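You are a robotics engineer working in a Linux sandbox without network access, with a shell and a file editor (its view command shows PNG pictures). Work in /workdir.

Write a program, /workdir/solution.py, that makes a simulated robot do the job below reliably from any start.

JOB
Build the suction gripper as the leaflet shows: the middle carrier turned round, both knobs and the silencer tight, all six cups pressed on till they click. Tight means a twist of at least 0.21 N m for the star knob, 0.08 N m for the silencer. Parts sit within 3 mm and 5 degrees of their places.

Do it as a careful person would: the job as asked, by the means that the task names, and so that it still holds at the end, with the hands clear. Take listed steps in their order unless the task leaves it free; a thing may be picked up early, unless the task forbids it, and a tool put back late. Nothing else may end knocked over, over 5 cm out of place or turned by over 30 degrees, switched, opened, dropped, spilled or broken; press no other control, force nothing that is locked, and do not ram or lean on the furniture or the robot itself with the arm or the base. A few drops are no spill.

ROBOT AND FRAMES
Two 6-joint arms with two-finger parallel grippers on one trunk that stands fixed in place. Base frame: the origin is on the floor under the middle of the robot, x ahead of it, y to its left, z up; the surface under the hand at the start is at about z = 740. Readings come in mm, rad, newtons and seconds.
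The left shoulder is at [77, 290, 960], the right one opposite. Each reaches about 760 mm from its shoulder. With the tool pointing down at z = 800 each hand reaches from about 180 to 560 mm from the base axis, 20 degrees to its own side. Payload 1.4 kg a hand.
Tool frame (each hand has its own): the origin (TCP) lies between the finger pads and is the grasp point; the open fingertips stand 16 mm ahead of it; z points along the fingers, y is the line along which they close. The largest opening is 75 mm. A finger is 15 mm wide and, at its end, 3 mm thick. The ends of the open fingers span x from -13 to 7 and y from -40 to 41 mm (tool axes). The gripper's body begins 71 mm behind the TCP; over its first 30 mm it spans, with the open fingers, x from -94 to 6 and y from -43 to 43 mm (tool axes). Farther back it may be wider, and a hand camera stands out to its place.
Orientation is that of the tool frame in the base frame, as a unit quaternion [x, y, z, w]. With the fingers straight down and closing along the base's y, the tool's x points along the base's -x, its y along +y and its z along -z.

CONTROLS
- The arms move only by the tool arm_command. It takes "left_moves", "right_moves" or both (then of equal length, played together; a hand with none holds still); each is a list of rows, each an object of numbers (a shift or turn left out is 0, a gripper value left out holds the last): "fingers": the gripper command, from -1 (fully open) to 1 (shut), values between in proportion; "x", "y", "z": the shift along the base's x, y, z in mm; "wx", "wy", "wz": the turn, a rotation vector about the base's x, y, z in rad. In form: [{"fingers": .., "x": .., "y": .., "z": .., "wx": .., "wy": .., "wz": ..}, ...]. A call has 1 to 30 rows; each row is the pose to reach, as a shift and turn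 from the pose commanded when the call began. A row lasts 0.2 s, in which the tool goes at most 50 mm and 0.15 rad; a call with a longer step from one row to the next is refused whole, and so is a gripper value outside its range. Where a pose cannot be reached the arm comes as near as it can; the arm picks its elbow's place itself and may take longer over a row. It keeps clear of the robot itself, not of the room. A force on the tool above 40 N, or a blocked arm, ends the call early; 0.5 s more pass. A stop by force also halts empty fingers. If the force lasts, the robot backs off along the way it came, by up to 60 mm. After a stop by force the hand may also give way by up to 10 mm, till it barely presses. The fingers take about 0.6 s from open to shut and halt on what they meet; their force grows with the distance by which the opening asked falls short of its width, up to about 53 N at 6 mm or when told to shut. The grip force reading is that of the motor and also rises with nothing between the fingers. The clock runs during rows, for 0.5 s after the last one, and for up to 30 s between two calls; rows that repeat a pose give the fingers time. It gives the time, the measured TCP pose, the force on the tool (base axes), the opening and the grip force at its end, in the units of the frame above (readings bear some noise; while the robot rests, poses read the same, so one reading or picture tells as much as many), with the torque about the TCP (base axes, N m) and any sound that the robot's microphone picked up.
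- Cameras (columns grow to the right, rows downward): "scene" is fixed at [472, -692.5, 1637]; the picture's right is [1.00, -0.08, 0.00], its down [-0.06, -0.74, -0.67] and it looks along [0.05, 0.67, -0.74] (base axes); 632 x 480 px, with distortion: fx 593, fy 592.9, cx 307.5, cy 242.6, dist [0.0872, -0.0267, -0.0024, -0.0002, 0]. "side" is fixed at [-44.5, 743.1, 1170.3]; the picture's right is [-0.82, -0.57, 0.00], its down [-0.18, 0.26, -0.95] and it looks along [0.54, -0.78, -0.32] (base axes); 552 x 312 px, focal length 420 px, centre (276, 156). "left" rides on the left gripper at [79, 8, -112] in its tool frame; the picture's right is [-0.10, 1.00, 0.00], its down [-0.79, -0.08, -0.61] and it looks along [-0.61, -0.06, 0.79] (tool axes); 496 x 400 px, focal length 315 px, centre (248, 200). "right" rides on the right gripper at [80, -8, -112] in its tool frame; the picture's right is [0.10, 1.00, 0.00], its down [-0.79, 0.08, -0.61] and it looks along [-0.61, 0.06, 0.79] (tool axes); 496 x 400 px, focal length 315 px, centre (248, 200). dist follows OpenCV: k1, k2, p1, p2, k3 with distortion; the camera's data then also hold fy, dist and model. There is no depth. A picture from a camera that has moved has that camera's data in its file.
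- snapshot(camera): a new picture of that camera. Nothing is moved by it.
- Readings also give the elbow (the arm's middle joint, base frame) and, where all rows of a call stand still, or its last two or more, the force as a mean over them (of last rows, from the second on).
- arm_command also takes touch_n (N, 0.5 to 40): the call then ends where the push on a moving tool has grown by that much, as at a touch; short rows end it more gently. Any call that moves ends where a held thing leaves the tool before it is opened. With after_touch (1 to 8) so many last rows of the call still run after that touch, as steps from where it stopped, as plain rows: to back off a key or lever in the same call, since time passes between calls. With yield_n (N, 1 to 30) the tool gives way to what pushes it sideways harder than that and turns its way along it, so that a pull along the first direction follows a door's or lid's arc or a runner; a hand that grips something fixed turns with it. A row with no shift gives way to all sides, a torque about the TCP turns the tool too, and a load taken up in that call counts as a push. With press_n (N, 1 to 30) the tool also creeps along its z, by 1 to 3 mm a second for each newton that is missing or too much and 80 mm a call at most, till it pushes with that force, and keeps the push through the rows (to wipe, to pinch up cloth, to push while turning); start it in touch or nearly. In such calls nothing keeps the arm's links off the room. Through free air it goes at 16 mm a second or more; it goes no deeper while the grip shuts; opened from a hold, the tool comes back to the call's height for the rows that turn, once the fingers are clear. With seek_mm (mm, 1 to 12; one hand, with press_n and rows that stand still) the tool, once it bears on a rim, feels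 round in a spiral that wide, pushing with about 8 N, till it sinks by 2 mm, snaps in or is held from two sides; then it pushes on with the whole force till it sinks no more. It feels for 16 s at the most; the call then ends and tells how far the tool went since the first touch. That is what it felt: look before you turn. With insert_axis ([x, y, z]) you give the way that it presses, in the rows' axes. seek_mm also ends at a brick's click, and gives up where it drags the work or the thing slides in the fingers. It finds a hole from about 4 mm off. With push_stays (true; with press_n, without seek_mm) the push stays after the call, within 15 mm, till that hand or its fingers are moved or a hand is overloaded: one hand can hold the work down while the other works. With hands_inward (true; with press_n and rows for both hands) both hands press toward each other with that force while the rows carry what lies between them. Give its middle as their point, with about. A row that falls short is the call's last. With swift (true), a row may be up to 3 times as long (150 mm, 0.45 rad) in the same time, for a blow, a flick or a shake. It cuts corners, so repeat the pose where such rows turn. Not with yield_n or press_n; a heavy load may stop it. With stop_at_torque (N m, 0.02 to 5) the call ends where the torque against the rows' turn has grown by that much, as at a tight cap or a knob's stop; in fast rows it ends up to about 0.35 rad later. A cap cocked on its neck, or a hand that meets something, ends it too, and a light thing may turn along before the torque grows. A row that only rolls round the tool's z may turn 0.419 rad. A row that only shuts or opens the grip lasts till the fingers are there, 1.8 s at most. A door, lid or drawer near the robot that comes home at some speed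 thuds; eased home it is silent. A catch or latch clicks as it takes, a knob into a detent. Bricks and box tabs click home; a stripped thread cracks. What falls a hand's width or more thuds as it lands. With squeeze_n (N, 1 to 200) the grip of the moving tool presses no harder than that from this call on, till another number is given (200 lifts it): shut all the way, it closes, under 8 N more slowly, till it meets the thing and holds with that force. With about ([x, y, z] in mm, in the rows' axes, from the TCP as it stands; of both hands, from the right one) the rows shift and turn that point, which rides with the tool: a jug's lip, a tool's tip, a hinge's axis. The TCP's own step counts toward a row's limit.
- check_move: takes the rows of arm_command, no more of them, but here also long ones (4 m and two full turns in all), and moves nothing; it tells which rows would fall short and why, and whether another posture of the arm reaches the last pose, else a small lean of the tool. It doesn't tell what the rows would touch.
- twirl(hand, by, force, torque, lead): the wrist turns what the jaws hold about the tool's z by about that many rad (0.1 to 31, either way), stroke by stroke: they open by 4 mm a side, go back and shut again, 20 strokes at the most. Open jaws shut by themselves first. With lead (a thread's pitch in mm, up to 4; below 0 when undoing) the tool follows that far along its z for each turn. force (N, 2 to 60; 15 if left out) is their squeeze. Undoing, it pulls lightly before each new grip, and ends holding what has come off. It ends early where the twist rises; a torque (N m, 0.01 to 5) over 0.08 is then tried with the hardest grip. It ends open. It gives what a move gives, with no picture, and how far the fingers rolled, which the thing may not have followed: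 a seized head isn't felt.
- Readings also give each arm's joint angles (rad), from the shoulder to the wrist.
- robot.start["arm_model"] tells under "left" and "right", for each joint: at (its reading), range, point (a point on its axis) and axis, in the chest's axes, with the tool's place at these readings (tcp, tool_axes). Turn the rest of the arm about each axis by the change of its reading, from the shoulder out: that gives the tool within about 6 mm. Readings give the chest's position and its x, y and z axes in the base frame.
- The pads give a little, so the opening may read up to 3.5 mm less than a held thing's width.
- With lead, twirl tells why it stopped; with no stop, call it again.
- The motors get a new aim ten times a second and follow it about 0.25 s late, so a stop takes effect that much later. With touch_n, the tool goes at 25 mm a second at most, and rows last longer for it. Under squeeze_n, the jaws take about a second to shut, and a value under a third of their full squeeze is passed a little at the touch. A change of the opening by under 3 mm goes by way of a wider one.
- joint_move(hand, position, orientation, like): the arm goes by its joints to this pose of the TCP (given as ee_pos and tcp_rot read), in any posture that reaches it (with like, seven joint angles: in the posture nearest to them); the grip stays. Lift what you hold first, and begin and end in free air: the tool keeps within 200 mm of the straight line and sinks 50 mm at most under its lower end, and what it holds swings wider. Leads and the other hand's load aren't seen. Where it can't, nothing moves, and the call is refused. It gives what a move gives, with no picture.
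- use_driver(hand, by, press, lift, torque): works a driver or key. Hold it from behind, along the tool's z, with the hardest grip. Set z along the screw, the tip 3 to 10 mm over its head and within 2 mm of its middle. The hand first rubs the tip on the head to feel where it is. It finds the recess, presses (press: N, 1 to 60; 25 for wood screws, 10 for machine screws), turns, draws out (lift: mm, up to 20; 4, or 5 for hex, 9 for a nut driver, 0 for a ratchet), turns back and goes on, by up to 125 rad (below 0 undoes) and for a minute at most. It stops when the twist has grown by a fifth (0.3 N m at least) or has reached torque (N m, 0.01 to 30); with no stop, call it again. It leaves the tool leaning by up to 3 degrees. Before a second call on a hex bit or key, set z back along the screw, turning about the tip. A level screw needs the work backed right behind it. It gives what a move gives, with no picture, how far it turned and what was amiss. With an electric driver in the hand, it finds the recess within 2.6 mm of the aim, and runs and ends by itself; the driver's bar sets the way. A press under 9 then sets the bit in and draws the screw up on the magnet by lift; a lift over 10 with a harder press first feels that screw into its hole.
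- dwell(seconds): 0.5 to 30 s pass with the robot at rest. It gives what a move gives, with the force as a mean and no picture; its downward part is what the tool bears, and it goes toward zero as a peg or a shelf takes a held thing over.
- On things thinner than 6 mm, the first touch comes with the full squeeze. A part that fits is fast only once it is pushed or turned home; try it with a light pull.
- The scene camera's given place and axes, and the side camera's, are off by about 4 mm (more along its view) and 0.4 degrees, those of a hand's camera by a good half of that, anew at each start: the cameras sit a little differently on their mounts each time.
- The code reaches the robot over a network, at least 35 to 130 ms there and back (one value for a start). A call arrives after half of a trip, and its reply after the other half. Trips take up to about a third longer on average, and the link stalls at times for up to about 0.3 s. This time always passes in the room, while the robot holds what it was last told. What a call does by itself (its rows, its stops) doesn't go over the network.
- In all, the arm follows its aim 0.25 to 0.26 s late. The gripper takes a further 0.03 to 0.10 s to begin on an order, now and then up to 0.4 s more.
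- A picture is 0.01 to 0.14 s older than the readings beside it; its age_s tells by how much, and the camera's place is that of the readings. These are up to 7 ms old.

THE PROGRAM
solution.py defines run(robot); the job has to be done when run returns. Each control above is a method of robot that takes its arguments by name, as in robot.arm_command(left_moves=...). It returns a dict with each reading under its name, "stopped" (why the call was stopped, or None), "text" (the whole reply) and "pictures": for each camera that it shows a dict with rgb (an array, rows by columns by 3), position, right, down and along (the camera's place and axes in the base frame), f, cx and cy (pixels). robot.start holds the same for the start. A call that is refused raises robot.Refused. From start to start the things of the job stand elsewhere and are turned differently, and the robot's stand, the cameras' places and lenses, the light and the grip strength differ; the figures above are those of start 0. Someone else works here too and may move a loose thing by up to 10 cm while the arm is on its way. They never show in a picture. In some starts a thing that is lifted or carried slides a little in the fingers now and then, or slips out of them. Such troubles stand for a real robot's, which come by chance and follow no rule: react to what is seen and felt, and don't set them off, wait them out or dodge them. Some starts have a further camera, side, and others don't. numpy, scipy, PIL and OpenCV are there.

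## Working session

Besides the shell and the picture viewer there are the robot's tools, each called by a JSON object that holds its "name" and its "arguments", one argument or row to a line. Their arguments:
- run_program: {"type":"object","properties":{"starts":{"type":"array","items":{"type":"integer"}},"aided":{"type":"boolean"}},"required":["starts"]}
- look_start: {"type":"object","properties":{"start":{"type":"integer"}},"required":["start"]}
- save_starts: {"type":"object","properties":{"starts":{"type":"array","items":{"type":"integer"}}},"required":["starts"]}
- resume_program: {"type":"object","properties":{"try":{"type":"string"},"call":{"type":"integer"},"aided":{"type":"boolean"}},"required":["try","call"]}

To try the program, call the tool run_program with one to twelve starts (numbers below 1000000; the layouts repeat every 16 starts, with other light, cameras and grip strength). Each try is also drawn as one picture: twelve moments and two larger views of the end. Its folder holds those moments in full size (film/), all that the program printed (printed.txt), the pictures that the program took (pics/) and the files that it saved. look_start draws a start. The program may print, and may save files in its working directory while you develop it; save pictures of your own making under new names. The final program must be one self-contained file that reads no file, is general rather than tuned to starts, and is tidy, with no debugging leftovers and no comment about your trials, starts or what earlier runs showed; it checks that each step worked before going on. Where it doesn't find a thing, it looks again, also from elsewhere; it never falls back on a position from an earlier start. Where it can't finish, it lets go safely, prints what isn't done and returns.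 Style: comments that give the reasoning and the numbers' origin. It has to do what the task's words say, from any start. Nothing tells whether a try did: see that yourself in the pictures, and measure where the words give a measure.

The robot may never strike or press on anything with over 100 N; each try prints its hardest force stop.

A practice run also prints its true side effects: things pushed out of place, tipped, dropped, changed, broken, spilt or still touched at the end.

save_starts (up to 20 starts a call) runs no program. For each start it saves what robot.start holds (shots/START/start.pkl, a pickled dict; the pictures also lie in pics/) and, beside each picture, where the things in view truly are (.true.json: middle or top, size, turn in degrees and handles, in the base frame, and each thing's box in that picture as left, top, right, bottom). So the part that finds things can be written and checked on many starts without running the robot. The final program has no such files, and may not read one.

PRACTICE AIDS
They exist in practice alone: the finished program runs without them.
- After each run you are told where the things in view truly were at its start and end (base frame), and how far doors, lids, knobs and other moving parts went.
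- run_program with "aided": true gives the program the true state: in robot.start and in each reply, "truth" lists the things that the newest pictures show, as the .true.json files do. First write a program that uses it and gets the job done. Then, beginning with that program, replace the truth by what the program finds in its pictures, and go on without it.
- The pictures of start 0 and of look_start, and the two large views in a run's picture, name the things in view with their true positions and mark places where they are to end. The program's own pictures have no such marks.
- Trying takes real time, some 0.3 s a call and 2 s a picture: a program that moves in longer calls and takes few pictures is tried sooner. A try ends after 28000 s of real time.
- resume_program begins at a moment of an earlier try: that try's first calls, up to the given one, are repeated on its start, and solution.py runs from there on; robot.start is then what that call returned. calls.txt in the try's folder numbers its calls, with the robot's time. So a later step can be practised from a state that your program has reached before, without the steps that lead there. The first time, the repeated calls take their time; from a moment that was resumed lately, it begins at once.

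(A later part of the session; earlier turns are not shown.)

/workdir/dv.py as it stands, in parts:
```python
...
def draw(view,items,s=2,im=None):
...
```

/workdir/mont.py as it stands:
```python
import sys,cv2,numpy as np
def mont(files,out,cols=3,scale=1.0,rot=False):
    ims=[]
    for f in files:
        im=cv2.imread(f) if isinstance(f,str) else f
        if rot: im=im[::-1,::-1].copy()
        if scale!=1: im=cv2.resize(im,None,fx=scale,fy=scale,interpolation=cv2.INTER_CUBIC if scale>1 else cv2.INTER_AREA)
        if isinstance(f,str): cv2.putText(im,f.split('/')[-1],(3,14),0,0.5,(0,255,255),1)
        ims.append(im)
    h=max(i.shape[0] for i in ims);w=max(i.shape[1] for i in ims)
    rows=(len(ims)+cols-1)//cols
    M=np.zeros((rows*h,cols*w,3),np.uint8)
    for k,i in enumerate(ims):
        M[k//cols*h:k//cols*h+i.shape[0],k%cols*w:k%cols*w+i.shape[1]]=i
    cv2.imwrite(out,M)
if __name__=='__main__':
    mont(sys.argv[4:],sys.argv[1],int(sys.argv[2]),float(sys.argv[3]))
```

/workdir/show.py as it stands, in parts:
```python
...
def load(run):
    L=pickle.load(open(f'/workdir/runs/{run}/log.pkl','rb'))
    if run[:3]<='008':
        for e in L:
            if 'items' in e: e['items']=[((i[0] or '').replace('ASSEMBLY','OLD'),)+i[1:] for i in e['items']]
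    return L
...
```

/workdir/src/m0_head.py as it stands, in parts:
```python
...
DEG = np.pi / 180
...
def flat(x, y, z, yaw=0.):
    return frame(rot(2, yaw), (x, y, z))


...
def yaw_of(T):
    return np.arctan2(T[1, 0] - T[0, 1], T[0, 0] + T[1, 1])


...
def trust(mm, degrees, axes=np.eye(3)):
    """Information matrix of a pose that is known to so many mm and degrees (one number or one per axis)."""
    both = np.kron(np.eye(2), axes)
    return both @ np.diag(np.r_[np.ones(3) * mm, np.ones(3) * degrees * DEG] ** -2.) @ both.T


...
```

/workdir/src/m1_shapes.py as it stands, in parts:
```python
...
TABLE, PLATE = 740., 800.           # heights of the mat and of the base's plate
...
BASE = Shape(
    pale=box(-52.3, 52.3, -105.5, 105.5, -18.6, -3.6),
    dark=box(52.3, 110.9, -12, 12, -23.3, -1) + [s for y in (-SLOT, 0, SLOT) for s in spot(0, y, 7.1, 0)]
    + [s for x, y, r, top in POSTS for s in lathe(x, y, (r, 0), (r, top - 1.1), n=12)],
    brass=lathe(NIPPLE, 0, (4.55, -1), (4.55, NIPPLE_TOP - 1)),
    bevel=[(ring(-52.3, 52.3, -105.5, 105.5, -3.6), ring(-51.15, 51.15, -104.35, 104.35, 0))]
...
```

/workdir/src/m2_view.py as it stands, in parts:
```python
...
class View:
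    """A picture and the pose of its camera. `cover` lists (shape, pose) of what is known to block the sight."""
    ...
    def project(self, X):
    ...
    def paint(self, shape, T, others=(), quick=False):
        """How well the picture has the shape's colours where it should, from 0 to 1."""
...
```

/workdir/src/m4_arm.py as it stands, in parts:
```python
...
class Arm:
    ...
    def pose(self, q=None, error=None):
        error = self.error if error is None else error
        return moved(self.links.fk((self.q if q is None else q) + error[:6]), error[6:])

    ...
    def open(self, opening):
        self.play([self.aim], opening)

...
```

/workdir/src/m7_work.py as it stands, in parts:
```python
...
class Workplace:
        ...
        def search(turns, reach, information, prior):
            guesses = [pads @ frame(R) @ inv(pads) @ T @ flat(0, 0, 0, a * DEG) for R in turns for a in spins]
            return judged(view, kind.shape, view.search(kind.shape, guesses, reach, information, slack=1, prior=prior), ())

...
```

```bash
cd /workdir; cat src/m8_job.py src/z_dev.py build.py ed.py L.py sh.py
```

```text
# ---------------------------------------------------------------- the job

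PITCH = 1.25        # of the studs' threads, and about that of the silencer's
SQUEEZE = 35.       # with this grip the fingers slip before a thread can suffer: at 1 N m on a knob, 0.4 on the silencer
DRAG = .23          # the joints' friction adds up to 0.16 N m to the twist that is read; the rest is margin


def height_over(view, shape, T, seat):
    """How high a round part stands over its seat, if it is on the seat's axis.

    A picture tells direction far better than distance, so the part is slid along the line of sight onto that axis.
    """
    eye, middle = apply(inv(seat), [view.pose[:3, 3], apply(T, shape.middle)])
    ray = middle - eye
    return eye[2] - ray[2] * (eye[:2] @ ray[:2]) / (ray[:2] @ ray[:2]) - shape.middle[2]


class Job(Workplace):
    def __init__(self, robot):
        super().__init__(robot)
        self.slots = leaflet_slots()

    # -------- setting parts on

    def line_up(self, arm, goal):
        """Looks at load and base together: the tool pose at which the load would sit at the goal, and its height now."""
        view, kind = arm.look(), arm.load.kind
        self.in_hand(arm, view)
        seat, load = self.sight_base(arm, view) @ goal, arm.pose() @ arm.hold
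        height = gap(load, seat)[2]
        if kind.round:
            seat = seat @ flat(0, 0, 0, yaw_of(inv(seat) @ load))
            height = (height + height_over(view, kind.shape, load, seat)) / 2
        note('off', off=gap(load, seat), height=height)  #dev
        return seat @ inv(arm.hold), height

    def lower(self, arm, slot, T):
        """From just above its pins, stud or stem, lowers the load toward its seat, where the tool would be at T."""
        touching, foot = moved(T, UP * slot.rise), arm.hold[:3, 3]
        arm.trim(touching, foot, not slot.kind.round)
        arm.dip(touching, foot, 6. if slot.kind.round else 8.)
        note('dipped', miss=gap(arm.pose() @ arm.hold, touching @ arm.hold))  #dev
        if slot.kind.round:
            arm.bear(moved(T, UP * min(slot.thread, slot.rise - 6)), foot, 4.)
        elif gap(touching, arm.pose())[2] > 3:      # a long part that stands on a pin would be prised round in the fingers
            arm.go(moved(T, -UP * 7), step=3., free=False, rest=2)
        note('lowered', miss=gap(arm.pose() @ arm.hold, T @ arm.hold))  #dev

    def press_home(self, arm, slot, goal, T, height):
        """Presses a cup that has found its stem till it clicks. From 20 N on, the fingers would slide down the cup."""
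        for force in (8., 12., 16.):
            if not arm.clicked and height < slot.rise - 1.5:
                arm.bear(T, arm.hold[:3, 3], force)
                arm.relax()
                T, height = self.line_up(arm, goal)
        return arm.clicked or height < 1

    def set_on(self, arm, slot):
        """Brings the load onto its pins, stud or stem. How far ahead a small part is, is least sure, so tries vary that."""
        kind = slot.kind
        cost, goal = self.planner.ending(arm, slot, arm.hold, self.bench.points())
        if cost == np.inf:
            raise Setback('the %s is held badly' % kind.name)
        self.travel(arm, moved(self.bench.base @ goal @ inv(arm.hold), UP * (slot.rise + 22)))
        checkpoint(self, 'above ' + slot.name)  #dev
        T, _ = self.line_up(arm, goal)
        arm.clicked = False
        for ahead in (0, 0, -1.5, 1.5, -3, 3, 0, 0):
            arm.go(arm.pose(arm.joints(moved(T, UP * slot.rise)) - [0, .012, 0, 0, 0, 0]), step=4.)     # some 5 mm above
            T, _ = self.line_up(arm, goal)
            self.lower(arm, slot, moved(T, ahead * kind.round * rot(2, heading_of(T))[:, 0]))
            arm.relax()
            T, height = self.line_up(arm, goal)
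            if self.press_home(arm, slot, goal, T, height) if kind in CUPS else height < slot.thread + 1.8:
                return goal
            arm.go(moved(T, UP * (slot.rise + 12)), step=5.)
        raise Setback('the %s does not go on' % slot.name)

    def gauge(self, arm, slot):
        """Looks at a mounted part: its pose as this arm sees it, and how high it stands over its seat."""
        view, thing, shape = arm.look(), slot.thing, slot.kind.shape
        shift = self.sight_base(arm, view) @ inv(self.bench.base)
        seat = shift @ self.bench.base @ slot.pose
        others = [(other, shift @ T) for other, T in self.bench.solids(thing, ('mounted',))]
        spins, spin = ([-20, 0, 20], 20) if slot.kind is KNOBS else ([0], 1)
        guesses = [shift @ thing.pose @ flat(0, 0, 0, a * DEG) for a in spins]
        fit = judged(view, shape, view.search(shape, guesses, 5., trust((1, 1, 3), (.5, .5, spin)), others, slack=1), others)
        height = height_over(view, shape, fit.pose, seat) if slot.kind.round else gap(fit.pose, seat)[2]
        note('gauge', view, [(shape, fit)], gap=gap(fit.pose, shift @ thing.pose), height=height)  #dev
        if fit.score < .2 or norm(gap(fit.pose, seat)[:2]) > (5 if slot.kind.round else 3):
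            raise Setback('the %s is not seen in its place' % slot.name)
        seen = seat @ flat(0, 0, height, yaw_of(inv(seat) @ fit.pose))
        thing.pose = inv(shift) @ seen
        return seen, height

    def mount(self, slot):
        """Fetches a part, sets it on, lets go and checks that it has stayed."""
        if not slot.thing:
            arm = self.fetch(slot)
            goal = self.set_on(arm, slot)
            self.planner.tried.clear()
            slot.thing = thing = arm.load
            thing.pose, thing.state = moved(self.bench.base @ goal, UP * slot.thread), 'mounted'
            if slot.twist:      # a first turn under a light push, so that the thread holds it
                T, axis = arm.pose(), apply(arm.pose(), arm.hold[:3, 3])
                angle = self.planner.sweep(arm, T, axis, slot.kind, self.planner.around(slot))[0]
                arm.twist(T, axis, 0., max(angle, -60 * DEG), push=3.)
            self.let_go(arm, slot.kind)
        else:
            arm = self.visit(slot)
        if self.gauge(arm, slot)[1] > slot.thread + 2.5:
            raise Setback('the %s stands too high' % slot.name)
        if not slot.kind.round:
            self.bench.join(slot)

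    def visit(self, slot):
        """Takes a hand to where its camera has a good view of a slot."""
        at = apply(self.bench.base, slot.pose[:3, 3])
        arm = self.arms[int(slot.pose[1, 3] < 0)]
        self.travel(arm, backed(frame(hand(arm.outward(at), 30 * DEG), at), 100), 75)
        return arm

    # -------- screwing

    def screw(self, slot, leave=0.):
        """Turns a part down its thread stroke by stroke, till it is tight or only so many mm are left."""
        kind = slot.kind
        arm, grasp, lo, hi = self.planner.screwing(slot)
        heading, seen = np.clip(arm.outward(slot.thing.pose[:3, 3]), lo, hi), slot.thing.pose
        note('screw', side=arm.side, lean=grasp.lean / DEG, lo=lo / DEG, hi=hi / DEG)  #dev
        self.travel(arm, backed(flat(*seen[:3, 3], heading) @ grasp.holding, HOVER), kind.opening)
        for distance in (CLOSE, 0):
            seen, _ = self.gauge(arm, slot)
            arm.go(backed(flat(*seen[:3, 3], heading) @ grasp.holding, distance))
        lowest = np.inf     # the least that can be left, by all looks so far and the turns since
        for _ in range(int(3 * slot.thread / PITCH * 2 * np.pi / (hi - lo))):
            seen, height = self.gauge(arm, slot)
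            if leave and height < leave + .1:
                return self.let_go(arm, kind)
            T, axis = flat(*seen[:3, 3]) @ grasp.holding, seen[:3, 3]
            # The pads have to meet two lobes of a star each, or their squeeze would turn it.
            start = hi + .1 - (hi + .1 - yaw_of(seen)) % kind.period if kind.period else hi
            end = max(lo, start - (height - leave) / PITCH * 2 * np.pi) if leave else lo
            arm.follow([arm.joints(turned(T, axis, a)) for a in heading + (start - heading) * eased(abs(start - heading) / .17)])
            arm.grip(kind, SQUEEZE)
            lowest = min(lowest, height)
            heading, tight = self.stroke(arm, slot, T, axis, start, end, lowest < .8, 3. * (height > slot.thread - .6))
            lowest -= (start - heading) / (2 * np.pi) * PITCH
            slot.thing.pose = slot.thing.pose @ flat(0, 0, 0, heading - start)
            if tight and height < 1.5:
                return self.let_go(arm, kind)
            arm.relax()
            arm.open(kind.opening)
        raise Setback('the %s does not get tight' % slot.name)

    @staticmethod
    def stroke(arm, slot, T, axis, start, end, near_seat, push):
        """One clockwise stroke: the heading that it ends at, and whether the part has come tight.

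        The soft wrist winds up by 0.1 rad for 1 N m, so near the seat the twist is read after each such step.
        """
        steps = int((start - end) / .1) + 1 if near_seat else 1
        for a, b in itertools.pairwise(np.linspace(start, end, steps + 1)):
            twist = arm.twist(T, axis, a, b, push)
            feel(arm, 'twist', slot.kind.name)  #dev
            if twist > slot.twist + DRAG:
                twist = arm.twist(T, axis, b, b - .03)      # a mere catch would give way now
                feel(arm, 'twist more', slot.kind.name)  #dev
                if twist > slot.twist + DRAG:
                    return heading_of(arm.pose()), True
        return end, False

    # -------- the whole

    def clear_hands(self):
        """After a setback: draws both hands clear, and puts down what they still hold."""
        for arm in self.arms:
            thing = arm.load
            if thing and thing.state == 'held' and not arm.holds(thing.kind):
                self.bench.things.remove(thing)
            if thing and thing.state == 'held' and arm.holds(thing.kind):
                arm.go(moved(arm.pose(), UP * 30), step=6.)
                self.put_down(arm, self.planner.refuge(arm))
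            elif not arm.parked:
                arm.relax()
                arm.open(min(75, arm.opening + 14))
                arm.load = None
                arm.go(backed(arm.pose(), 45), step=8.)

    def finish(self):
        self.clear_hands()
        for arm in self.arms:
            self.park(arm)

    def attempt(self, step, *arguments):
        """Does a step and tells whether it has worked. After a setback it looks the bench over and tries again."""
        for tries in range(6):
            try:
                if tries and self.bench.base is not None:
                    self.clear_hands()
                    self.survey(self.scene(), .01)
                step(*arguments)
                return True
            except (Setback, self.robot.Refused) as trouble:
                print('Setback: %s.' % trouble)
                note('SETBACK', why=str(trouble))  #dev
        return False

    def steps(self):
        """The leaflet's order. One knob alone would lever the bar up, so the first waits just short of its seat."""
        right, left, silencer = (slot for slot in self.slots if slot.twist)
        yield 'find the base', self.find_base
        for arm in self.arms[::-1]:
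            yield 'calibrate the %s arm' % arm.side, self.calibrate, arm
        for kind in KINDS:
            yield 'look for each %s' % kind.name, self.hunt, kind
        for slot in self.slots:
            yield 'fit the ' + slot.name, self.mount, slot
            if slot is right:
                yield 'run the right knob down', self.screw, right, .6
            for screwed in [left, right, left] if slot is left else [silencer] * (slot is silencer):
                yield 'tighten the ' + screwed.name, self.screw, screwed

    def work(self):
        steps = list(self.steps())
        while steps:
            checkpoint(self, steps[0][0], len(steps))  #dev
            if not self.attempt(*steps[0][1:]):
                break
            del steps[0]
        self.attempt(self.finish)
        print('Not done: %s.' % ', '.join(step[0] for step in steps) if steps else 'The suction gripper is built.')


def run(robot):
    Job(robot).work()


# ---------------------------------------------------------------- dev harness
import pickle, base64, time, traceback
np.set_printoptions(precision=1, suppress=True, linewidth=200)
LOG, CALLS, T0 = [], [0], time.time()
RESUME, LEFT = None, [0]
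def shape_name(s):
    return next((k for k, v in globals().items() if v is s), 'ASSEMBLY%d' % len(s.solids) if len(s.solids) > 20 else None)
def note(tag, view=None, items=(), quiet=False, **data):
    e = dict(tag=tag, call=CALLS[0], **data)
    if view is not None:
        e.update(pic=view.call, pose=view.pose, cover=[(shape_name(s) or LAST_OPENING[0], T) for s, T in view.cover],
                 items=[(shape_name(s), f.pose, f.share, f.hits, f.score) for s, f in items])
    LOG.append(e)
    if not quiet:
        def show(k, v):
            if isinstance(v, np.ndarray) and v.shape == (6,) and k in ('gap', 'miss', 'off'): return str(v * [1, 1, 1, 57.3, 57.3, 57.3])
            return '%.2f' % v if isinstance(v, float) else str(np.array(v) if isinstance(v, list) else v)
        LINES.append('%d %s %s %s' % (CALLS[0], tag, ' '.join('(%.2f %d %.2f)' % (f.share, f.hits, f.score) for _, f in items), ' '.join(k + '=' + show(k, v) for k, v in data.items())))
LINES, LAST_OPENING = [], [75]
_init = View.__init__
def _view_init(self, picture, *a, **k):
    _init(self, picture, *a, **k); self.call = picture.get('call')
View.__init__ = _view_init
class Spy:
    def __init__(self, robot):
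        self.robot, self.Refused, self.start = robot, robot.Refused, dict(robot.start)
        if RESUME: self.start.update(RESUME['start'])
        LOG.append(dict(tag='start', call=0, reply={k: v for k, v in self.start.items() if k != 'pictures'}))
    def __getattr__(self, name):
        def call(**kw):
            CALLS[0] += 1
            o = getattr(self.robot, name)(**kw)
            for c, p in o.get('pictures', {}).items():
                p['call'] = (CALLS[0], c)
            for s in ('left', 'right'):
                if s + '_moves' in kw: LAST_OPENING[0] = o[s + '_gripper_width']
            r = dict(o); r['pictures'] = {c: {k: (cv2.imencode('.png', v)[1] if k == 'rgb' else v) for k, v in p.items()} for c, p in o.get('pictures', {}).items()}
            LOG.append(dict(tag='call', call=CALLS[0], name=name, kw=kw, reply=r))
            extra = [l for l in o.get('text', '').split('\n') if l and not l.startswith(('left_', 'right_', 'chest', 'clock')) and 'allow a turn' not in l]
            if name != 'snapshot' and name != 'check_move' and (extra or o.get('stopped')): LINES.append('%d   >> %s | %s' % (CALLS[0], o.get('stopped'), ' | '.join(extra)))
            return o
        return call
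def checkpoint(job, tag, left=None):
    if left is not None: LEFT[0] = left
    th = job.bench.things
    def plain(o, skip): return {k: v for k, v in vars(o).items() if k not in skip}
    state = dict(start={k: job.robot.start[k] for k in ('arm_model', 'chest position')}, base=job.bench.base, leaflet=job.bench.leaflet, call=CALLS[0], left=LEFT[0],
                 things=[(KINDS.index(t.kind), plain(t, ('kind', 'shape'))) for t in th],
                 slots=[th.index(s.thing) if s.thing else None for s in job.slots],
                 arms=[(plain(a, ('robot', 'links', 'load', 'reply')), th.index(a.load) if a.load else None) for a in job.arms])
    LOG.append(dict(tag='checkpoint', name=tag, call=CALLS[0], state=pickle.dumps(state)))
    LINES.append('%d == %s  (%.0f s, clock %.0f)' % (CALLS[0], tag, time.time() - T0, max(a.reply['clock'] for a in job.arms)))
def restored(robot):
    job = Job(robot)
    job.bench.base = RESUME['base']; job.bench.leaflet = RESUME.get('leaflet'); th = job.bench.things; CALLS[0] = RESUME['call']
    for k, d in RESUME['things']:
        th.append(Thing(KINDS[k], None)); vars(th[-1]).update(d)
    for s, i in zip(job.slots, RESUME['slots']): s.thing = None if i is None else th[i]
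    for s in job.slots:
        if s.thing and s.thing.state == 'joined': job.bench.join(s)
    for a, (d, i) in zip(job.arms, RESUME['arms']):
        vars(a).update(d); a.load = None if i is None else th[i]
    return job
_run = globals().get('run')
def run(robot):
    if RESUME and 'left_ee_pos' not in robot.start: robot.start.update(RESUME['reply'])
    try: body(Spy(robot))
    except Exception: LINES.append(traceback.format_exc()); print(LINES[-1][-900:])
    finally:
        pickle.dump(LOG, open('log.pkl', 'wb')); open('lines.txt', 'w').write('\n'.join(LINES) + '\n')
        print('calls', CALLS[0], 'real %.0f s' % (time.time() - T0))
def body(robot):
    if not RESUME: return _run(robot)
    job = restored(robot); steps = list(job.steps())[-RESUME['left']:]
    job.steps = lambda: steps
    job.work()
def tru(arm, name, near=None):
    ts = [t for t in arm.reply.get('truth', []) if t['name'] == name]
    near = arm.pose()[:3, 3] if near is None else near
    t = min(ts, key=lambda t: norm(near - t['centre']), default=None)
    return t and '%s yaw %d tilt %d' % (t['centre'], t['yaw'], t['tilt'])
def feel(arm, tag, name):
    r, s = arm.reply, arm.side
    note(tag, t=r['clock'], p=arm.pose()[:3, 3], head=heading_of(arm.pose()) / DEG, lag=(arm.aim - arm.q) * 1e3, F=r[s + '_ft_force'], M=str(r[s + '_ft_torque']), w=arm.opening, true=tru(arm, name))
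TRUE_BASE = flat(500, 30, 800)
"""build.py final | build.py dev [body.py [run checkpoint]]"""
import sys,os,pickle,base64
src=''.join(open('src/'+f).read() for f in sorted(os.listdir('src')) if f[0]=='m')
if sys.argv[1]=='final':
    src=''.join(l for l in src.splitlines(True) if not l.rstrip().endswith('#dev'))
else:
    src+=open('src/z_dev.py').read()
    if len(sys.argv)>2 and sys.argv[2]!='-': src+=open(sys.argv[2]).read()
    if len(sys.argv)>3:
        L=pickle.load(open(f'runs/{sys.argv[3]}/log.pkl','rb'))
        c=[e for e in L if e['tag']=='checkpoint' and (e['name']==sys.argv[4] or str(e['call'])==sys.argv[4])][-1]
        st=pickle.loads(c['state']);r=[e['reply'] for e in L if e['call']<=c['call'] and 'left_ee_pos' in e.get('reply',{})][-1]
        st['reply']={k:v for k,v in r.items() if k not in('pictures','truth','arm_model')}
        src+='RESUME=pickle.loads(base64.b64decode(%r))\n'%base64.b64encode(pickle.dumps(st))
        print('resume',sys.argv[3],'call',c['call'])
compile(src,'solution.py','exec');open('solution.py','w').write(src)
def sub(f,a,b,n=1):
    f='/workdir/src/'+[x for x in __import__('os').listdir('/workdir/src') if x.startswith(f)][0] if '/' not in f and '.' not in f else f
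    s=open(f).read(); assert s.count(a)>=1,(f,a); assert n==0 or s.count(a)==1,(f,a,s.count(a)); open(f,'w').write(s.replace(a,b))
def between(f,a,b,new):
    f='/workdir/src/'+[x for x in __import__('os').listdir('/workdir/src') if x.startswith(f)][0]
    s=open(f).read(); i=s.index(a); j=s.index(b,i) if b else len(s); open(f,'w').write(s[:i]+new+s[j:])
"""L.py run from to [regex-exclude] : lines of a run between calls"""
import sys,re
r,a,b=sys.argv[1],int(sys.argv[2]),int(sys.argv[3]);ex=sys.argv[4] if len(sys.argv)>4 else '^$'
for l in open(f'runs/{r}/lines.txt'):
    m=re.match(r'(\d+) ',l)
    if m and a<=int(m[1])<=b and not re.search(ex,l): print(re.sub(r'\[ +','[',re.sub(r'  +',' ',l.rstrip()))[:190])
"""sh.py [-r] [-a] run:call ... : overlays of the (first, or -a all) fits noted for those picture calls"""
from show import *
a=[x for x in sys.argv[1:] if x[0]!='-'];Ls={};ims=[];s=1.6 if len(a)<3 else 1.25 if len(a)<7 else .95
for x in a:
    run,c=x.split(':');run=run if '_' in run else run[:3]+'_start'+run[4:];c=int(c)
    if run not in Ls: Ls[run]=load(run)
    L=Ls[run];v,items=view_of(L,c)
    if '-a' not in sys.argv: items=[(globals()[n['items'][0][0]],n['items'][0][1]) for n in L if n.get('pic') and n['pic'][0]==c and n['items'] and n['items'][0][0] in globals()]
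    im=draw(v,[] if '-r' in sys.argv else [(sh,T,[]) for sh,T in items],s)
    if v.size[0]!=496: im=cv2.resize(im,(round(496*s),round(400*s)))
    cv2.putText(im,x,(3,16),0,.6,(0,255,255),2);ims.append(im)
mont(ims,'v/a.png',2 if len(ims) in(2,4) else min(4 if len(ims)>6 else 3,len(ims)))
```

```bash
cd /workdir; ls runs | tail -40; cat show.py; cat r3.py | head -40; cat sl.py; ls shots; ls runs/016_start10; python3 L.py 016_start10 100 135 | head -60
```

```text
002_start0
003_start0
004_start0
004_start1
004_start2
005_start0
006_start0
006_start1
007_start0
007_start2
008_start0
008_start2
008_start9
009_start9
010_start9
011_start9
012_start9
013_start9
014_start9
015_start0
015_start1
015_start2
015_start3
015_start4
015_start5
016_start10
016_start11
016_start12
016_start13
016_start14
016_start15
016_start17
016_start21
016_start6
016_start7
016_start8
016_start9
"""show.py run call call ... : overlays of the fits noted for those picture calls"""
from dv import *
_b=Bench()
for _s in leaflet_slots()[:4]: _s.thing=Thing(_s.kind,None);_b.join(_s);globals()['ASSEMBLY%d'%len(_b.assembly.solids)]=_b.assembly
for _o,_n in zip((26,35,44,47),[k for k in globals() if k.startswith('ASSEMBLY')]): globals()['OLD%d'%_o]=globals()[_n]
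_a=joined((BASE,np.eye(4)),*[(x.kind.shape,x.pose) for x in leaflet_slots()[:4]]);globals()['ASSEMBLY%d'%len(_a.solids)]=_a
def load(run):
    L=pickle.load(open(f'/workdir/runs/{run}/log.pkl','rb'))
    if run[:3]<='008':
        for e in L:
            if 'items' in e: e['items']=[((i[0] or '').replace('ASSEMBLY','OLD'),)+i[1:] for i in e['items']]
    return L
def picture(L,call):
    e=[e for e in L if e['tag']=='call' and e['call']==call][0];c,p=list(e['reply']['pictures'].items())[0]
    p=dict(p);p['rgb']=cv2.imdecode(p['rgb'],1);return p
def view_of(L,call):
    notes=[e for e in L if e.get('pic') and e['pic'][0]==call];p=picture(L,call)
    if not notes: return View(p),[]
    n=notes[0];cover=[(globals()[s] if isinstance(s,str) else gripper(s)[0],T) for s,T in n['cover']]
    return View(p,n['pose'],cover),[(globals()[i[0]],i[1]) for n in notes for i in n['items'] if i[0] in globals()]
if __name__=='__main__':
    raw='-r' in sys.argv;a=[x for x in sys.argv[1:] if x!='-r']
    L=load(a[0]);ims=[];s=2 if len(a)<4 else 1.3
    for c in map(int,a[1:]):
        v,items=view_of(L,c)
        im=draw(v,[] if raw else [(sh,T,[o for o in items if o[1] is not T]) for sh,T in items],s)
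        if v.size[0]==496: im=im[::-1,::-1].copy() if False else im
        cv2.putText(im,str(c),(3,16),0,.6,(0,255,255),2);ims.append(im)
    mont(ims,'v/a.png',2 if len(ims) in(2,4) else min(3,len(ims)))
"""r3.py runs... : replays sight_base (bar seen or unseen; bleed) and measures gauge heights / in-hand errors with it"""
from r2 import *
slots=leaflet_slots()
def assembly(bar):
    A=joined((BASE,np.eye(4)),*[(CARRIER,s.pose) for s in slots[:3]])
    return joined((A,np.eye(4)),(bar,slots[3].pose))
VAR={'seen0':(assembly(BAR),0),'seen.6':(assembly(BAR),.6),'unseen0':(assembly(Shape(unseen=box(-104,104,-10,10,0,BAR_TOP))),0),'unseen.6':(assembly(Shape(unseen=box(-104,104,-10,10,0,BAR_TOP))),.6)}
def sight_base(view,shape,base,others):
    fit = view.search(shape, [base], 6., trust(3, .5), others, slack=1)
    if fit.share < .62:
        guesses = [moved(base, d * view.pose[:3, 2]) for d in (-5, 0, 5)]
        fit = max(fit, view.search(shape, guesses, 15., trust(5, .7), others, prior=base), key=lambda f: f.merit)
    return fit
if __name__=='__main__':
  for run in sys.argv[1:]:
    D={};seen={}
    for L,e,c,nm,T,B,mid,P,t in cases(run):
        if nm in('BAR','CARRIER') or t['tilt']>1: continue
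        key=(nm,e['tag'],e['pic'][1]);seen[key]=seen.get(key,0)+1
        if e['tag']=='gauge' and 'CUP' not in nm and seen[key]%3: continue
        if e['tag']=='in hand' and seen[key]>12: continue
        kind=KIND[nm];shape=kind.shape;p=picture(L,c);op,tool=e['cover'][0];v=View(p,e['pose'],[(gripper(op)[0],tool)])
        b=[x for x in L if x['tag']=='base' and x.get('pic') and x['pic'][0]==c][0];base=unnudge(B,b['gap'])
        slot=min(slots,key=lambda s:norm(apply(B,s.pose[:3,3])-T[:3,3])+100*(s.kind is not kind))
        BLEED[0]=.6;G=moved(T,P-mid)
        fit=v.search(shape,[G@flat(0,0,0,a*DEG) for a in([-20,0,20] if kind is KNOBS else [0])],3.,trust((2,2,2),(.5,.5,20)),[(VAR['seen0'][0],B)],slack=1)
        others=[(shape,fit.pose)]
        tr=calls=None
        for x in [x for x in L if x['tag']=='call' and x['call']==c][0]['reply'].get('truth',[]):
            k2={v_:k_ for k_,v_ in NAME.items()}.get(x['name'])
            if k2 in HALF and x['centre'][2]>815 and x is not t and norm(np.array(x['centre'])-t['centre'])>5: others.append((globals()[k2],B@inv(TB)@flat(*(np.array(x['centre'])-UP*HALF[k2]))))
        row=[]
        for name,(asm,k) in VAR.items():
            BLEED[0]=k;f=sight_base(v,asm,base,others);Pn=apply(f.pose@inv(TB),t['centre']);m=apply(fit.pose,[0,0,HALF[nm]])
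            ray=(m-v.pose[:3,3])/norm(m-v.pose[:3,3]);side=np.cross(UP,ray);side/=norm(side);up=np.cross(ray,side)
            row.append([(m-Pn)@ray,(m-Pn)@side,(m-Pn)@up,f.share])
        D.setdefault(key,[]).append(row)
    for k,R in sorted(D.items()):
        R=np.array(R);print(run[:3]+'.'+run[9:],'%-9s %-7s %-5s n=%2d'%(*k,len(R)),' | '.join('%.1f %.1f %.1f %.2f'%(*np.sqrt((R[:,i,:3]**2).mean(0)),R[:,i,3].min()) for i in range(4)))
    pickle.dump(D,open(f'/tmp/r3_{run}.pkl','wb'))
"""sl.py runs : what happened around each 'left the tool' stop"""
from e3 import *
for run in sys.argv[1:]:
    L=load(run);calls=[e for e in L if e['tag']=='call']
    for i,e in enumerate(calls):
        if 'left the tool' in str(e['reply'].get('stopped')):
            s='left' if 'left_moves' in e['kw'] else 'right';print(run,e['call'],[x['name'] for x in L if x['tag']=='checkpoint' and x['call']<=e['call']][-1])
            for x in calls[i-4:i+3]:
                r=x['reply'];k=x['kw'].get(s+'_moves',[]);extra=[l for l in r.get('text','').split('\n') if l and not l.startswith(('left_','right_','chest','clock')) and 'allow a turn' not in l]
                print('   ',x['call'],x['name'],len(k),r.get('clock'),r.get(s+'_ee_pos'),r.get(s+'_gripper_width'),r.get(s+'_finger_force'),extra if x['name']!='snapshot' else '')
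            nm=[NAME[x['items'][0][0]] for x in L if x['tag']=='in hand' and x['call']<e['call']][-1]
            for x in (([y for y in calls[:i] if y['name']=='snapshot'][-1]),[y for y in calls[i:] if y['name']=='snapshot'][0]):
                print('   ',x['call'],[(t['centre'],t['yaw'],t['tilt']) for t in x['reply']['truth'] if t['name']==nm])
0
1
10
11
12
13
14
15
2
3
4
5
6
7
8
9
calls.txt
film
film.png
lines.txt
log.pkl
pics
printed.txt
solution.py
103 base (0.79 964 0.00) gap=[0.1 -0.4 5.9 -0.1 -0.7 -0.1]
103 gauge (0.79 337 0.77) gap=[-0.6 -0. 0.2 0.1 0.4 0.4] height=0.16
103 == fit the left carrier (308 s, clock 233)
103 plan direct=1.09 take=[0. 1.6] final=1.09
103 plan side=left at=[375.3 231.4] lean=25.00 tilt=0.00 along=0 spot=False
105 sight (0.77 293 0.65) (0.51 190 0.38) gap=[-3.4 1.9 -3.1 0.6 -0.2 0.5]
107 sight (0.77 339 0.68) gap=[0.3 -0.8 0.5 0.1 0.2 0.1]
109 taking miss=[-0.6 0. 0.2 -0. 0. 0.1]
110 grip width=21.90 force=56.20
112 in hand (0.72 310 0.62) (0.71 310 0.62) slid=False gap=[0.3 0.3 1.7 -0.1 -0.1 0.2]
113 >> stopped in row 8 (left hand): the held thing left the tool; the commanded pose is now the measured one | stopped in row 8 (left hand): the held thing left the tool; the commanded pose
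113 SETBACK why=the left arm was stopped: stopped in row 8 (left hand): the held thing left the tool; the commanded pose is now the measured one
118 survey clamp bar (0.98 209 0.77)
118 survey cup carrier
118 survey large suction cup (1.00 28 0.82) (1.00 29 0.81) (0.87 26 0.56)
118 survey small suction cup (0.89 17 0.47) (1.00 20 0.46)
118 survey star knob (0.94 48 0.48) (0.98 51 0.47)
118 survey silencer (0.79 30 0.58)
120 survey clamp bar (0.90 175 0.76)
120 survey cup carrier
120 survey large suction cup
120 survey small suction cup
120 survey star knob
120 survey silencer (0.84 38 0.71)
122 survey clamp bar (0.92 289 0.77)
122 survey cup carrier
122 survey large suction cup
122 survey small suction cup
122 survey star knob
122 survey silencer
124 survey clamp bar (0.90 176 0.73)
124 survey cup carrier
124 survey large suction cup
124 survey small suction cup
124 survey star knob
124 survey silencer
126 survey clamp bar (0.93 156 0.78)
126 survey cup carrier
126 survey large suction cup
126 survey small suction cup
126 survey star knob (0.91 49 0.47)
126 survey silencer (0.84 37 0.71)
129 survey clamp bar
129 survey cup carrier
129 survey large suction cup (0.91 61 0.91) (0.94 60 0.90) (0.94 62 0.84)
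129 survey small suction cup (1.00 24 0.80)
129 survey star knob (0.96 77 0.81) (0.94 73 0.66)
129 survey silencer (0.90 46 0.80)
131 survey clamp bar (0.99 109 0.83)
131 survey cup carrier
131 survey large suction cup
131 survey small suction cup
131 survey star knob (0.96 89 0.73) (0.94 95 0.60)
131 survey silencer (0.94 73 0.85)
133 survey clamp bar
133 survey cup carrier
133 survey large suction cup (0.97 60 0.94) (0.87 59 0.84) (0.86 54 0.83)
133 survey small suction cup (0.97 38 0.97) (0.96 27 0.87) (1.00 21 0.70)
133 survey star knob (0.80 67 0.58) (0.76 72 0.49)
133 survey silencer (0.93 55 0.92)
```

View /workdir/start0/pics/000_scene.png

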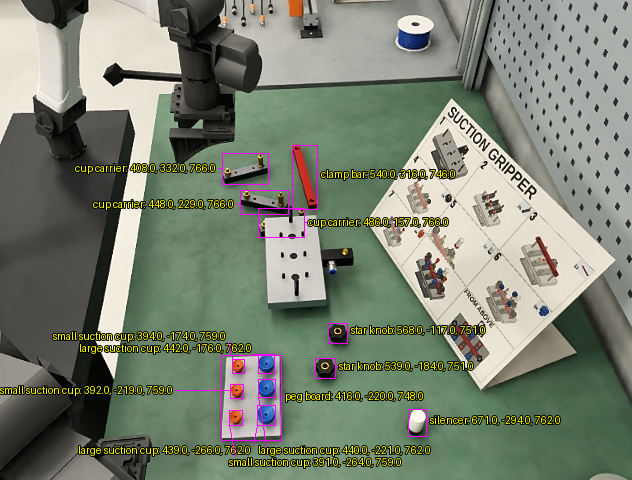

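{"name": "save_starts", "arguments": {
  "starts": [100,101,102,103,104,105,106,107,108,109,110,111,112,113,114,115,116,117,118,119]
}}

```text
shots/100: start.pkl, pics/000_scene.true.json, pics/000_right.true.json, pics/000_left.true.json, pics/000_side.true.json
shots/101: start.pkl, pics/000_scene.true.json, pics/000_right.true.json, pics/000_left.true.json, pics/000_side.true.json
shots/102: start.pkl, pics/000_scene.true.json, pics/000_right.true.json, pics/000_left.true.json, pics/000_side.true.json
shots/103: start.pkl, pics/000_scene.true.json, pics/000_right.true.json, pics/000_left.true.json, pics/000_side.true.json
shots/104: start.pkl, pics/000_scene.true.json, pics/000_right.true.json, pics/000_left.true.json, pics/000_side.true.json
shots/105: start.pkl, pics/000_scene.true.json, pics/000_right.true.json, pics/000_left.true.json, pics/000_side.true.json
shots/106: start.pkl, pics/000_scene.true.json, pics/000_right.true.json, pics/000_left.true.json, pics/000_side.true.json
shots/107: start.pkl, pics/000_scene.true.json, pics/000_right.true.json, pics/000_left.true.json, pics/000_side.true.json
shots/108: start.pkl, pics/000_scene.true.json, pics/000_right.true.json, pics/000_left.true.json, pics/000_side.true.json
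shots/109: start.pkl, pics/000_scene.true.json, pics/000_right.true.json, pics/000_left.true.json, pics/000_side.true.json
shots/110: start.pkl, pics/000_scene.true.json, pics/000_right.true.json, pics/000_left.true.json, pics/000_side.true.json
shots/111: start.pkl, pics/000_scene.true.json, pics/000_right.true.json, pics/000_left.true.json, pics/000_side.true.json
shots/112: start.pkl, pics/000_scene.true.json, pics/000_right.true.json, pics/000_left.true.json, pics/000_side.true.json
shots/113: start.pkl, pics/000_scene.true.json, pics/000_right.true.json, pics/000_left.true.json, pics/000_side.true.json
shots/114: start.pkl, pics/000_scene.true.json, pics/000_right.true.json, pics/000_left.true.json, pics/000_side.true.json
shots/115: start.pkl, pics/000_scene.true.json, pics/000_right.true.json, pics/000_left.true.json, pics/000_side.true.json
shots/116: start.pkl, pics/000_scene.true.json, pics/000_right.true.json, pics/000_left.true.json, pics/000_side.true.json
shots/117: start.pkl, pics/000_scene.true.json, pics/000_right.true.json, pics/000_left.true.json, pics/000_side.true.json
shots/118: start.pkl, pics/000_scene.true.json, pics/000_right.true.json, pics/000_left.true.json, pics/000_side.true.json
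shots/119: start.pkl, pics/000_scene.true.json, pics/000_right.true.json, pics/000_left.true.json, pics/000_side.true.json
```

```bash
cd /workdir; cat dv.py; for r in runs/016_* runs/015_*; do echo $r $(grep -m1 ' base ' $r/lines.txt) $(grep -m1 ' leaflet ' $r/lines.txt); done; cat runs/016_start11/lines.txt | head -30
```

```text
import pickle,json,glob,time,sys,os
for f in sorted(x[:-3] for x in os.listdir('/workdir/src') if x[0]=='m'): exec(open(f'/workdir/src/{f}.py').read())
from mont import mont
np.set_printoptions(precision=1,suppress=True,linewidth=200)
def draw(view,items,s=2,im=None):
    im=cv2.resize(view.rgb[:,:,::-1],None,fx=s,fy=s,interpolation=cv2.INTER_CUBIC) if im is None else im
    for shape,T,others in items:
        X,D=view.outline(shape,T,others)
        if not len(X): continue
        uv,n=view.normals(T,X,D);off,mag=view.nearest_edges(uv,n,1.5)
        for p,o,m in zip(uv,off,mag):
            cv2.circle(im,tuple(np.round(((p+.5)*s-.5)*8).astype(int)),3,(0,255,255) if m>0 and abs(o)<.8 else (255,0,255),-1,cv2.LINE_AA,3)
    return im
def truth(st):
    th={}
    for f in glob.glob(f'/workdir/shots/{st}/pics/*true.json'):
        j=json.load(open(f))
        for t in (j if isinstance(j,list) else j['things']): th[t['name'],tuple(t['centre'])]=t
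    return list(th.values())
def classes(v):
    im=np.zeros_like(v.rgb)+np.uint8([0,110,0])
    for c,k in dict(pale=(255,255,255),dark=(0,0,0),blue=(255,0,0),orange=(0,140,255),red=(0,0,255),brass=(0,255,255)).items(): im[v.mask(c)]=k
    return im
runs/016_start10 0 == find the base (1 s, clock 0) 3 leaflet (0.89 225 0.00) at=[750.1 -66.2 740. ] yaw=14.61
runs/016_start11 0 == find the base (3 s, clock 0)
runs/016_start12 0 == find the base (8 s, clock 0) 3 leaflet (0.84 253 0.00) at=[767.1 -33.6 740. ] yaw=5.32
runs/016_start13 0 == find the base (1 s, clock 0) 3 leaflet (0.92 246 0.00) at=[724. 43.6 740. ] yaw=5.41
runs/016_start14 0 == find the base (3 s, clock 0) 3 leaflet (0.91 317 0.00) at=[743.1 179.9 740. ] yaw=-19.32
runs/016_start15 0 == find the base (3 s, clock 0) 3 leaflet (0.87 261 0.00) at=[702.5 -49. 740. ] yaw=-11.23
runs/016_start17 0 == find the base (3 s, clock 0) 3 leaflet (0.88 276 0.00) at=[703.3 92.4 740. ] yaw=-0.22
runs/016_start21 0 == find the base (6 s, clock 0) 3 leaflet (0.76 201 0.00) at=[706.5 5.5 740. ] yaw=12.31
runs/016_start6 0 == find the base (2 s, clock 0) 3 leaflet (0.91 302 0.00) at=[710.7 -20.1 740. ] yaw=14.45
runs/016_start7 0 == find the base (7 s, clock 0) 3 leaflet (0.91 338 0.00) at=[665.6 136.3 740. ] yaw=3.04
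runs/016_start8 0 == find the base (1 s, clock 0) 3 leaflet (0.79 247 0.00) at=[778.1 0.3 740. ] yaw=-12.94
runs/016_start9 0 == find the base (4 s, clock 0) 3 leaflet (0.85 245 0.00) at=[727.3 -9.1 740. ] yaw=-1.60
runs/015_start0 0 == find the base (0 s, clock 0)
runs/015_start1 0 == find the base (1 s, clock 0)
runs/015_start2 0 == find the base (1 s, clock 0)
runs/015_start3 0 == find the base (1 s, clock 0)
runs/015_start4 0 == find the base (1 s, clock 0)
runs/015_start5 0 == find the base (1 s, clock 0)
0 == find the base  (3 s, clock 0)
3 base (0.40 178 0.00) 
3 SETBACK  why=the base was not found
4 base (0.40 176 0.00) 
4 SETBACK  why=the base was not found
5 base (0.40 176 0.00) 
5 SETBACK  why=the base was not found
6 base (0.40 177 0.00) 
6 SETBACK  why=the base was not found
7 base (0.40 176 0.00) 
7 SETBACK  why=the base was not found
8 base (0.40 178 0.00) 
8 SETBACK  why=the base was not found
```

```bash
cd /workdir; export OMP_NUM_THREADS=1; for r in runs/016_* runs/015_*; do echo $r $(grep -m1 '^[0-9]* base ' $r/lines.txt) $(grep ' calibrate (' $r/lines.txt | sed 's/.*(\([0-9.]*\) .*/\1/' | tr '\n' ' '); done
cat > u1.py <<'E'
from dv import *
ims=[]
for st in list(range(100,120))+list(range(16)):
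    s=pickle.load(open(f'shots/{st}/start.pkl','rb'));v=View(s['pictures']['scene'])
    guesses = [flat(500, 0, PLATE, yaw * DEG) for yaw in range(-12, 13, 4)]
    fit = v.search(BASE, guesses, 130., trust((80, 80, .01), (.01, .01, 10)))
    print(st,'%.2f %d paint %.2f'%(fit.share,fit.hits,v.paint(BASE,fit.pose)),fit.pose[:3,3],'%.1f'%(yaw_of(fit.pose)/DEG),'side' in s['pictures'])
    u=v.project(fit.pose[:3,3]).astype(int);im=draw(v,[(BASE,fit.pose,[])],2)
    ims.append(im[2*u[1]-130:2*u[1]+130,2*u[0]-110:2*u[0]+150])
mont(ims[:20],'v/a.png',5)
E
python3 u1.py
```

```text
runs/016_start10 3 base (0.57 250 0.00) 0.68 0.74 0.71 0.72 0.72 0.66 0.76 0.75 0.58 0.65
runs/016_start11 3 base (0.40 178 0.00)
runs/016_start12 3 base (0.68 235 0.00) 0.75 0.75 0.80 0.72 0.71 0.62 0.75 0.67 0.57 0.66
runs/016_start13 3 base (0.78 360 0.00) 0.67 0.66 0.74 0.55 0.65 0.64 0.72 0.66 0.59 0.65
runs/016_start14 3 base (0.53 227 0.00) 0.64 0.64 0.76 0.56 0.64 0.74 0.67 0.76 0.58 0.67
runs/016_start15 3 base (0.69 246 0.00) 0.66 0.64 0.78 0.54 0.62 0.60 0.71 0.65 0.58 0.65
runs/016_start17 3 base (0.76 356 0.00) 0.68 0.74 0.82 0.58 0.74 0.73 0.73 0.62 0.60 0.64
runs/016_start21 3 base (0.64 257 0.00) 0.65 0.64 0.74 0.56 0.63 0.65 0.79 0.74 0.77 0.77
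runs/016_start6 3 base (0.78 290 0.00) 0.75 0.77 0.90 0.72 0.75 0.70 0.76 0.74 0.71 0.77
runs/016_start7 3 base (0.90 290 0.00) 0.63 0.64 0.76 0.50 0.65 0.71 0.71 0.67 0.56 0.65
runs/016_start8 3 base (0.76 318 0.00) 0.65 0.69 0.74 0.56 0.66 0.69 0.74 0.69 0.73 0.70
runs/016_start9 3 base (0.70 241 0.00) 0.63 0.66 0.74 0.53 0.64 0.62 0.73 0.74 0.58 0.66
runs/015_start0 3 base (0.82 306 0.00) 0.80 0.76 0.81 0.76 0.72 0.74 0.76 0.75 0.59 0.76
runs/015_start1 3 base (0.67 337 0.00) 0.77 0.76 0.90 0.57 0.78 0.68 0.81 0.76 0.75 0.80
runs/015_start2 3 base (0.77 329 0.00) 0.75 0.78 0.85 0.78 0.80 0.67 0.82 0.76 0.59 0.73
runs/015_start3 3 base (0.85 370 0.00) 0.76 0.76 0.83 0.61 0.76 0.74 0.82 0.77 0.76 0.82
runs/015_start4 3 base (0.74 291 0.00) 0.75 0.77 0.86 0.76 0.82 0.80 0.87 0.76 0.63 0.82
runs/015_start5 3 base (0.92 274 0.00) 0.70 0.77 0.88 0.59 0.80 0.73 0.84 0.76 0.79 0.79
100 0.77 243 paint 0.68 [500.1  27.3 800. ] -0.3 True
101 0.72 278 paint 0.74 [501.1  33.  800. ] 0.1 True
102 0.44 213 paint 0.73 [496.3  26.6 800. ] -0.5 True
103 0.67 257 paint 0.71 [491.1  32.5 800. ] 0.1 True
104 0.57 251 paint 0.72 [496.8  23.4 800. ] -0.7 True
105 0.63 297 paint 0.67 [508.9  32.4 800. ] -0.1 True
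106 0.63 295 paint 0.68 [513.2  31.8 800. ] -0.4 True
107 0.55 239 paint 0.63 [499.7  28.5 800. ] -0.8 True
108 0.68 234 paint 0.73 [496.2  19.3 800. ] -0.5 True
109 0.62 257 paint 0.71 [498.6  29.5 800. ] -0.4 True
110 0.81 259 paint 0.79 [489.3  37.3 800. ] 0.4 True
111 0.60 231 paint 0.68 [492.5  31.6 800. ] -0.4 True
112 0.41 173 paint 0.76 [488.3  33.6 800. ] 0.0 True
113 0.54 189 paint 0.68 [506.   30.7 800. ] -0.0 True
114 0.55 195 paint 0.79 [495.9  33.4 800. ] 0.0 True
115 0.55 238 paint 0.72 [506.8  29.9 800. ] 0.1 True
116 0.62 216 paint 0.74 [499.1  27.8 800. ] -0.3 True
117 0.78 327 paint 0.75 [498.   29.2 800. ] 0.1 True
118 0.47 209 paint 0.77 [505.1  32.7 800. ] -0.1 True
119 0.65 187 paint 0.66 [499.   25.9 800. ] 0.3 True
0 0.69 262 paint 0.71 [503.6  34.6 800. ] 0.0 True
1 0.60 300 paint 0.66 [502.   18.5 800. ] -0.2 True
2 0.46 198 paint 0.67 [510.   31.9 800. ] 0.6 True
3 0.71 310 paint 0.75 [499.9  31.1 800. ] -0.1 True
4 0.43 170 paint 0.71 [501.1  14.6 800. ] -0.4 True
5 0.88 260 paint 0.90 [505.8  22.9 800. ] -0.2 True
6 0.77 288 paint 0.76 [507.1  27.5 800. ] 0.2 True
7 0.89 285 paint 0.86 [494.6  27.1 800. ] 0.0 True
8 0.23 96 paint 0.29 [395.5 -76.4 800. ] -4.4 True
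9 0.66 227 paint 0.69 [499.8  32.2 800. ] 0.0 True
10 0.57 251 paint 0.66 [498.7  20.6 800. ] 0.9 True
11 0.40 177 paint 0.71 [502.4  31.8 800. ] -0.0 True
12 0.68 237 paint 0.69 [507.5  37.6 800. ] 0.4 True
13 0.75 347 paint 0.83 [508.4  35.2 800. ] -0.6 True
14 0.54 234 paint 0.63 [491.3  21.8 800. ] -0.2 True
15 0.66 232 paint 0.64 [498.6  39.1 800. ] 0.0 True
```

```bash
cd /workdir; export OMP_NUM_THREADS=1; grep ' calibrate (' runs/016_start7/lines.txt | cut -c1-100; python3 L.py 016_start21 0 2000 'survey|plan|sight|taking|grip' | tail -50
```

```text
6 calibrate (0.63 539 0.00) gap=[11.9 12.4  5.9  1.3 -1.1 -0.4]
8 calibrate (0.64 543 0.00) gap=[-1.3 -3.4  2.  -0.   1.  -0.7]
10 calibrate (0.76 550 0.00) gap=[-1.7  1.4  2.1  0.  -1.8 -0.4]
12 calibrate (0.50 476 0.00) gap=[ 1.5 -1.1  1.6 -0.9 -0.1 -0.5]
14 calibrate (0.65 529 0.00) gap=[-0.3 -0.7  0.8 -0.3 -0.1  0.5]
18 calibrate (0.71 603 0.00) gap=[  8.8 -17.3  10.9  -1.   -2.   -4.7]
20 calibrate (0.71 657 0.00) gap=[-3.3 -0.8  1.2  0.3 -1.6  0.3]
22 calibrate (0.67 565 0.00) gap=[ 1.4  3.8  0.5 -0.3 -0.8 -0. ]
24 calibrate (0.56 531 0.00) gap=[ 1.3 -1.9  0.  -0.   1.5  0.1]
26 calibrate (0.65 534 0.00) gap=[-0.4 -0.2  1.3  0.1  1.  -0.2]
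14 == calibrate the left arm (85 s, clock 38)
15 mount (0.88 301 0.00) gap=[4.2 3.4 -3.7 0.1 -0. -0.1]
18 calibrate (0.65 565 0.00) gap=[1.9 3.6 -9.8 2.4 1.7 -1. ]
18 learn side=left error=[0.9 -3.7 -2.4 -41.4 -10.6 24.2 -14.4 8. 0.5] miss=1.21
20 calibrate (0.79 728 0.00) gap=[-1.2 -0.7 2.3 0.5 -0.1 0.3]
20 learn side=left error=[2.6 -6.9 -10.4 -32.4 -17.8 22.4 -13.7 9.7 -3.9] miss=8.87
22 calibrate (0.74 647 0.00) gap=[1.8 1.6 -0.8 -0.2 0.2 0.2]
22 learn side=left error=[3.5 -20.2 6.1 -35.7 -17.7 19.6 -11.7 7. -4.4] miss=17.19
24 calibrate (0.77 737 0.00) gap=[0.9 -1.9 -0.4 -0.2 0.2 0.2]
24 learn side=left error=[8.8 -17.2 17.8 -50.8 -20.3 13.5 -12.7 5.4 -0.6] miss=22.55
26 calibrate (0.77 627 0.00) gap=[-0.8 0.1 0.5 0.2 0.1 -0.3]
26 learn side=left error=[10.4 -15.8 21.2 -56.1 -21.2 13.6 -12.9 5. 0.5] miss=25.31
26 == look for each clamp bar (118 s, clock 69)
26 == look for each cup carrier (118 s, clock 69)
26 == look for each large suction cup (118 s, clock 69)
26 == look for each small suction cup (118 s, clock 69)
29 == look for each star knob (141 s, clock 78)
29 == look for each silencer (141 s, clock 78)
29 == fit the right carrier (141 s, clock 78)
38 in hand (0.75 341 0.71) (0.75 339 0.71) slid=False gap=[-0.7 -0. -0.1 0. 0.2 -0. ]
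39 == above right carrier (167 s, clock 106)
40 in hand (0.75 340 0.67) (0.75 338 0.66) slid=False gap=[0.1 0. -0.2 0.1 0.1 0. ]
40 base (0.68 479 0.00) gap=[-0.1 -1.7 3.9 -0.3 0.1 0. ]
40 off off=[-1.2 2.9 22.4 1.2 0.6 -0.2] height=22.43
42 in hand (0.75 339 0.66) (0.76 345 0.68) slid=False gap=[-0. 0. -0. 0. 0. 0.]
42 base (0.65 469 0.00) gap=[0. -1.4 4.4 -0.5 -0.1 -0.1]
42 off off=[1.2 -0.5 15. 0.1 -0.3 -0.1] height=14.98
43 dipped miss=[0.1 0.5 -7.6 0.7 0.3 -0.1]
44 lowered miss=[1.8 1.1 -1. 0.4 -0.1 0.3]
46 in hand (0.74 335 0.67) (0.74 336 0.68) slid=False gap=[-0.1 -0. 0.1 -0. -0. -0. ]
46 base (0.70 624 0.00) gap=[1.3 -0. 4.3 -0.4 -0.2 0.2]
46 off off=[0.1 0. 1.4 0.2 -0. -0.2] height=1.38
50 base (0.58 379 0.00) gap=[1.3 -1. 3.8 0.3 0.6 0.9]
50 gauge (0.82 349 0.79) gap=[-3.1 0.5 1.1 -0.3 -0.6 -1. ] height=1.13
50 SETBACK why=the right carrier is not seen in its place
57 base (0.56 453 0.00) gap=[-0.9 2.5 -1.6 -0.3 0. 0.7]
57 gauge (0.85 365 0.83) gap=[-3.8 -2.8 2.4 -0.2 -0.4 -0.6] height=2.43
57 SETBACK why=the right carrier is not seen in its place
64 base (0.57 457 0.00) gap=[-0.4 2.1 -1.8 -0.3 0.1 0.5]
64 gauge (0.87 372 0.83) gap=[-3.9 -2.7 2.4 -0.2 -0.4 -0.6] height=2.39
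64 SETBACK why=the right carrier is not seen in its place
71 base (0.57 466 0.00) gap=[-0.8 2.6 -1.3 -0.2 0.1 0.5]
71 gauge (0.86 369 0.82) gap=[-3.7 -2.8 2.4 -0.2 -0.4 -0.6] height=2.39
71 SETBACK why=the right carrier is not seen in its place
78 base (0.56 448 0.00) gap=[-0.3 2.3 -1.5 -0.3 0.1 0.5]
78 gauge (0.85 365 0.82) gap=[-3.8 -2.8 2.4 -0.3 -0.5 -0.6] height=2.37
78 SETBACK why=the right carrier is not seen in its place
85 base (0.57 452 0.00) gap=[0. 2.1 -1.6 -0.3 0. 0.4]
85 gauge (0.87 368 0.84) gap=[-3.9 -2.8 2.4 -0.4 -0.6 -0.6] height=2.44
85 SETBACK why=the right carrier is not seen in its place
```

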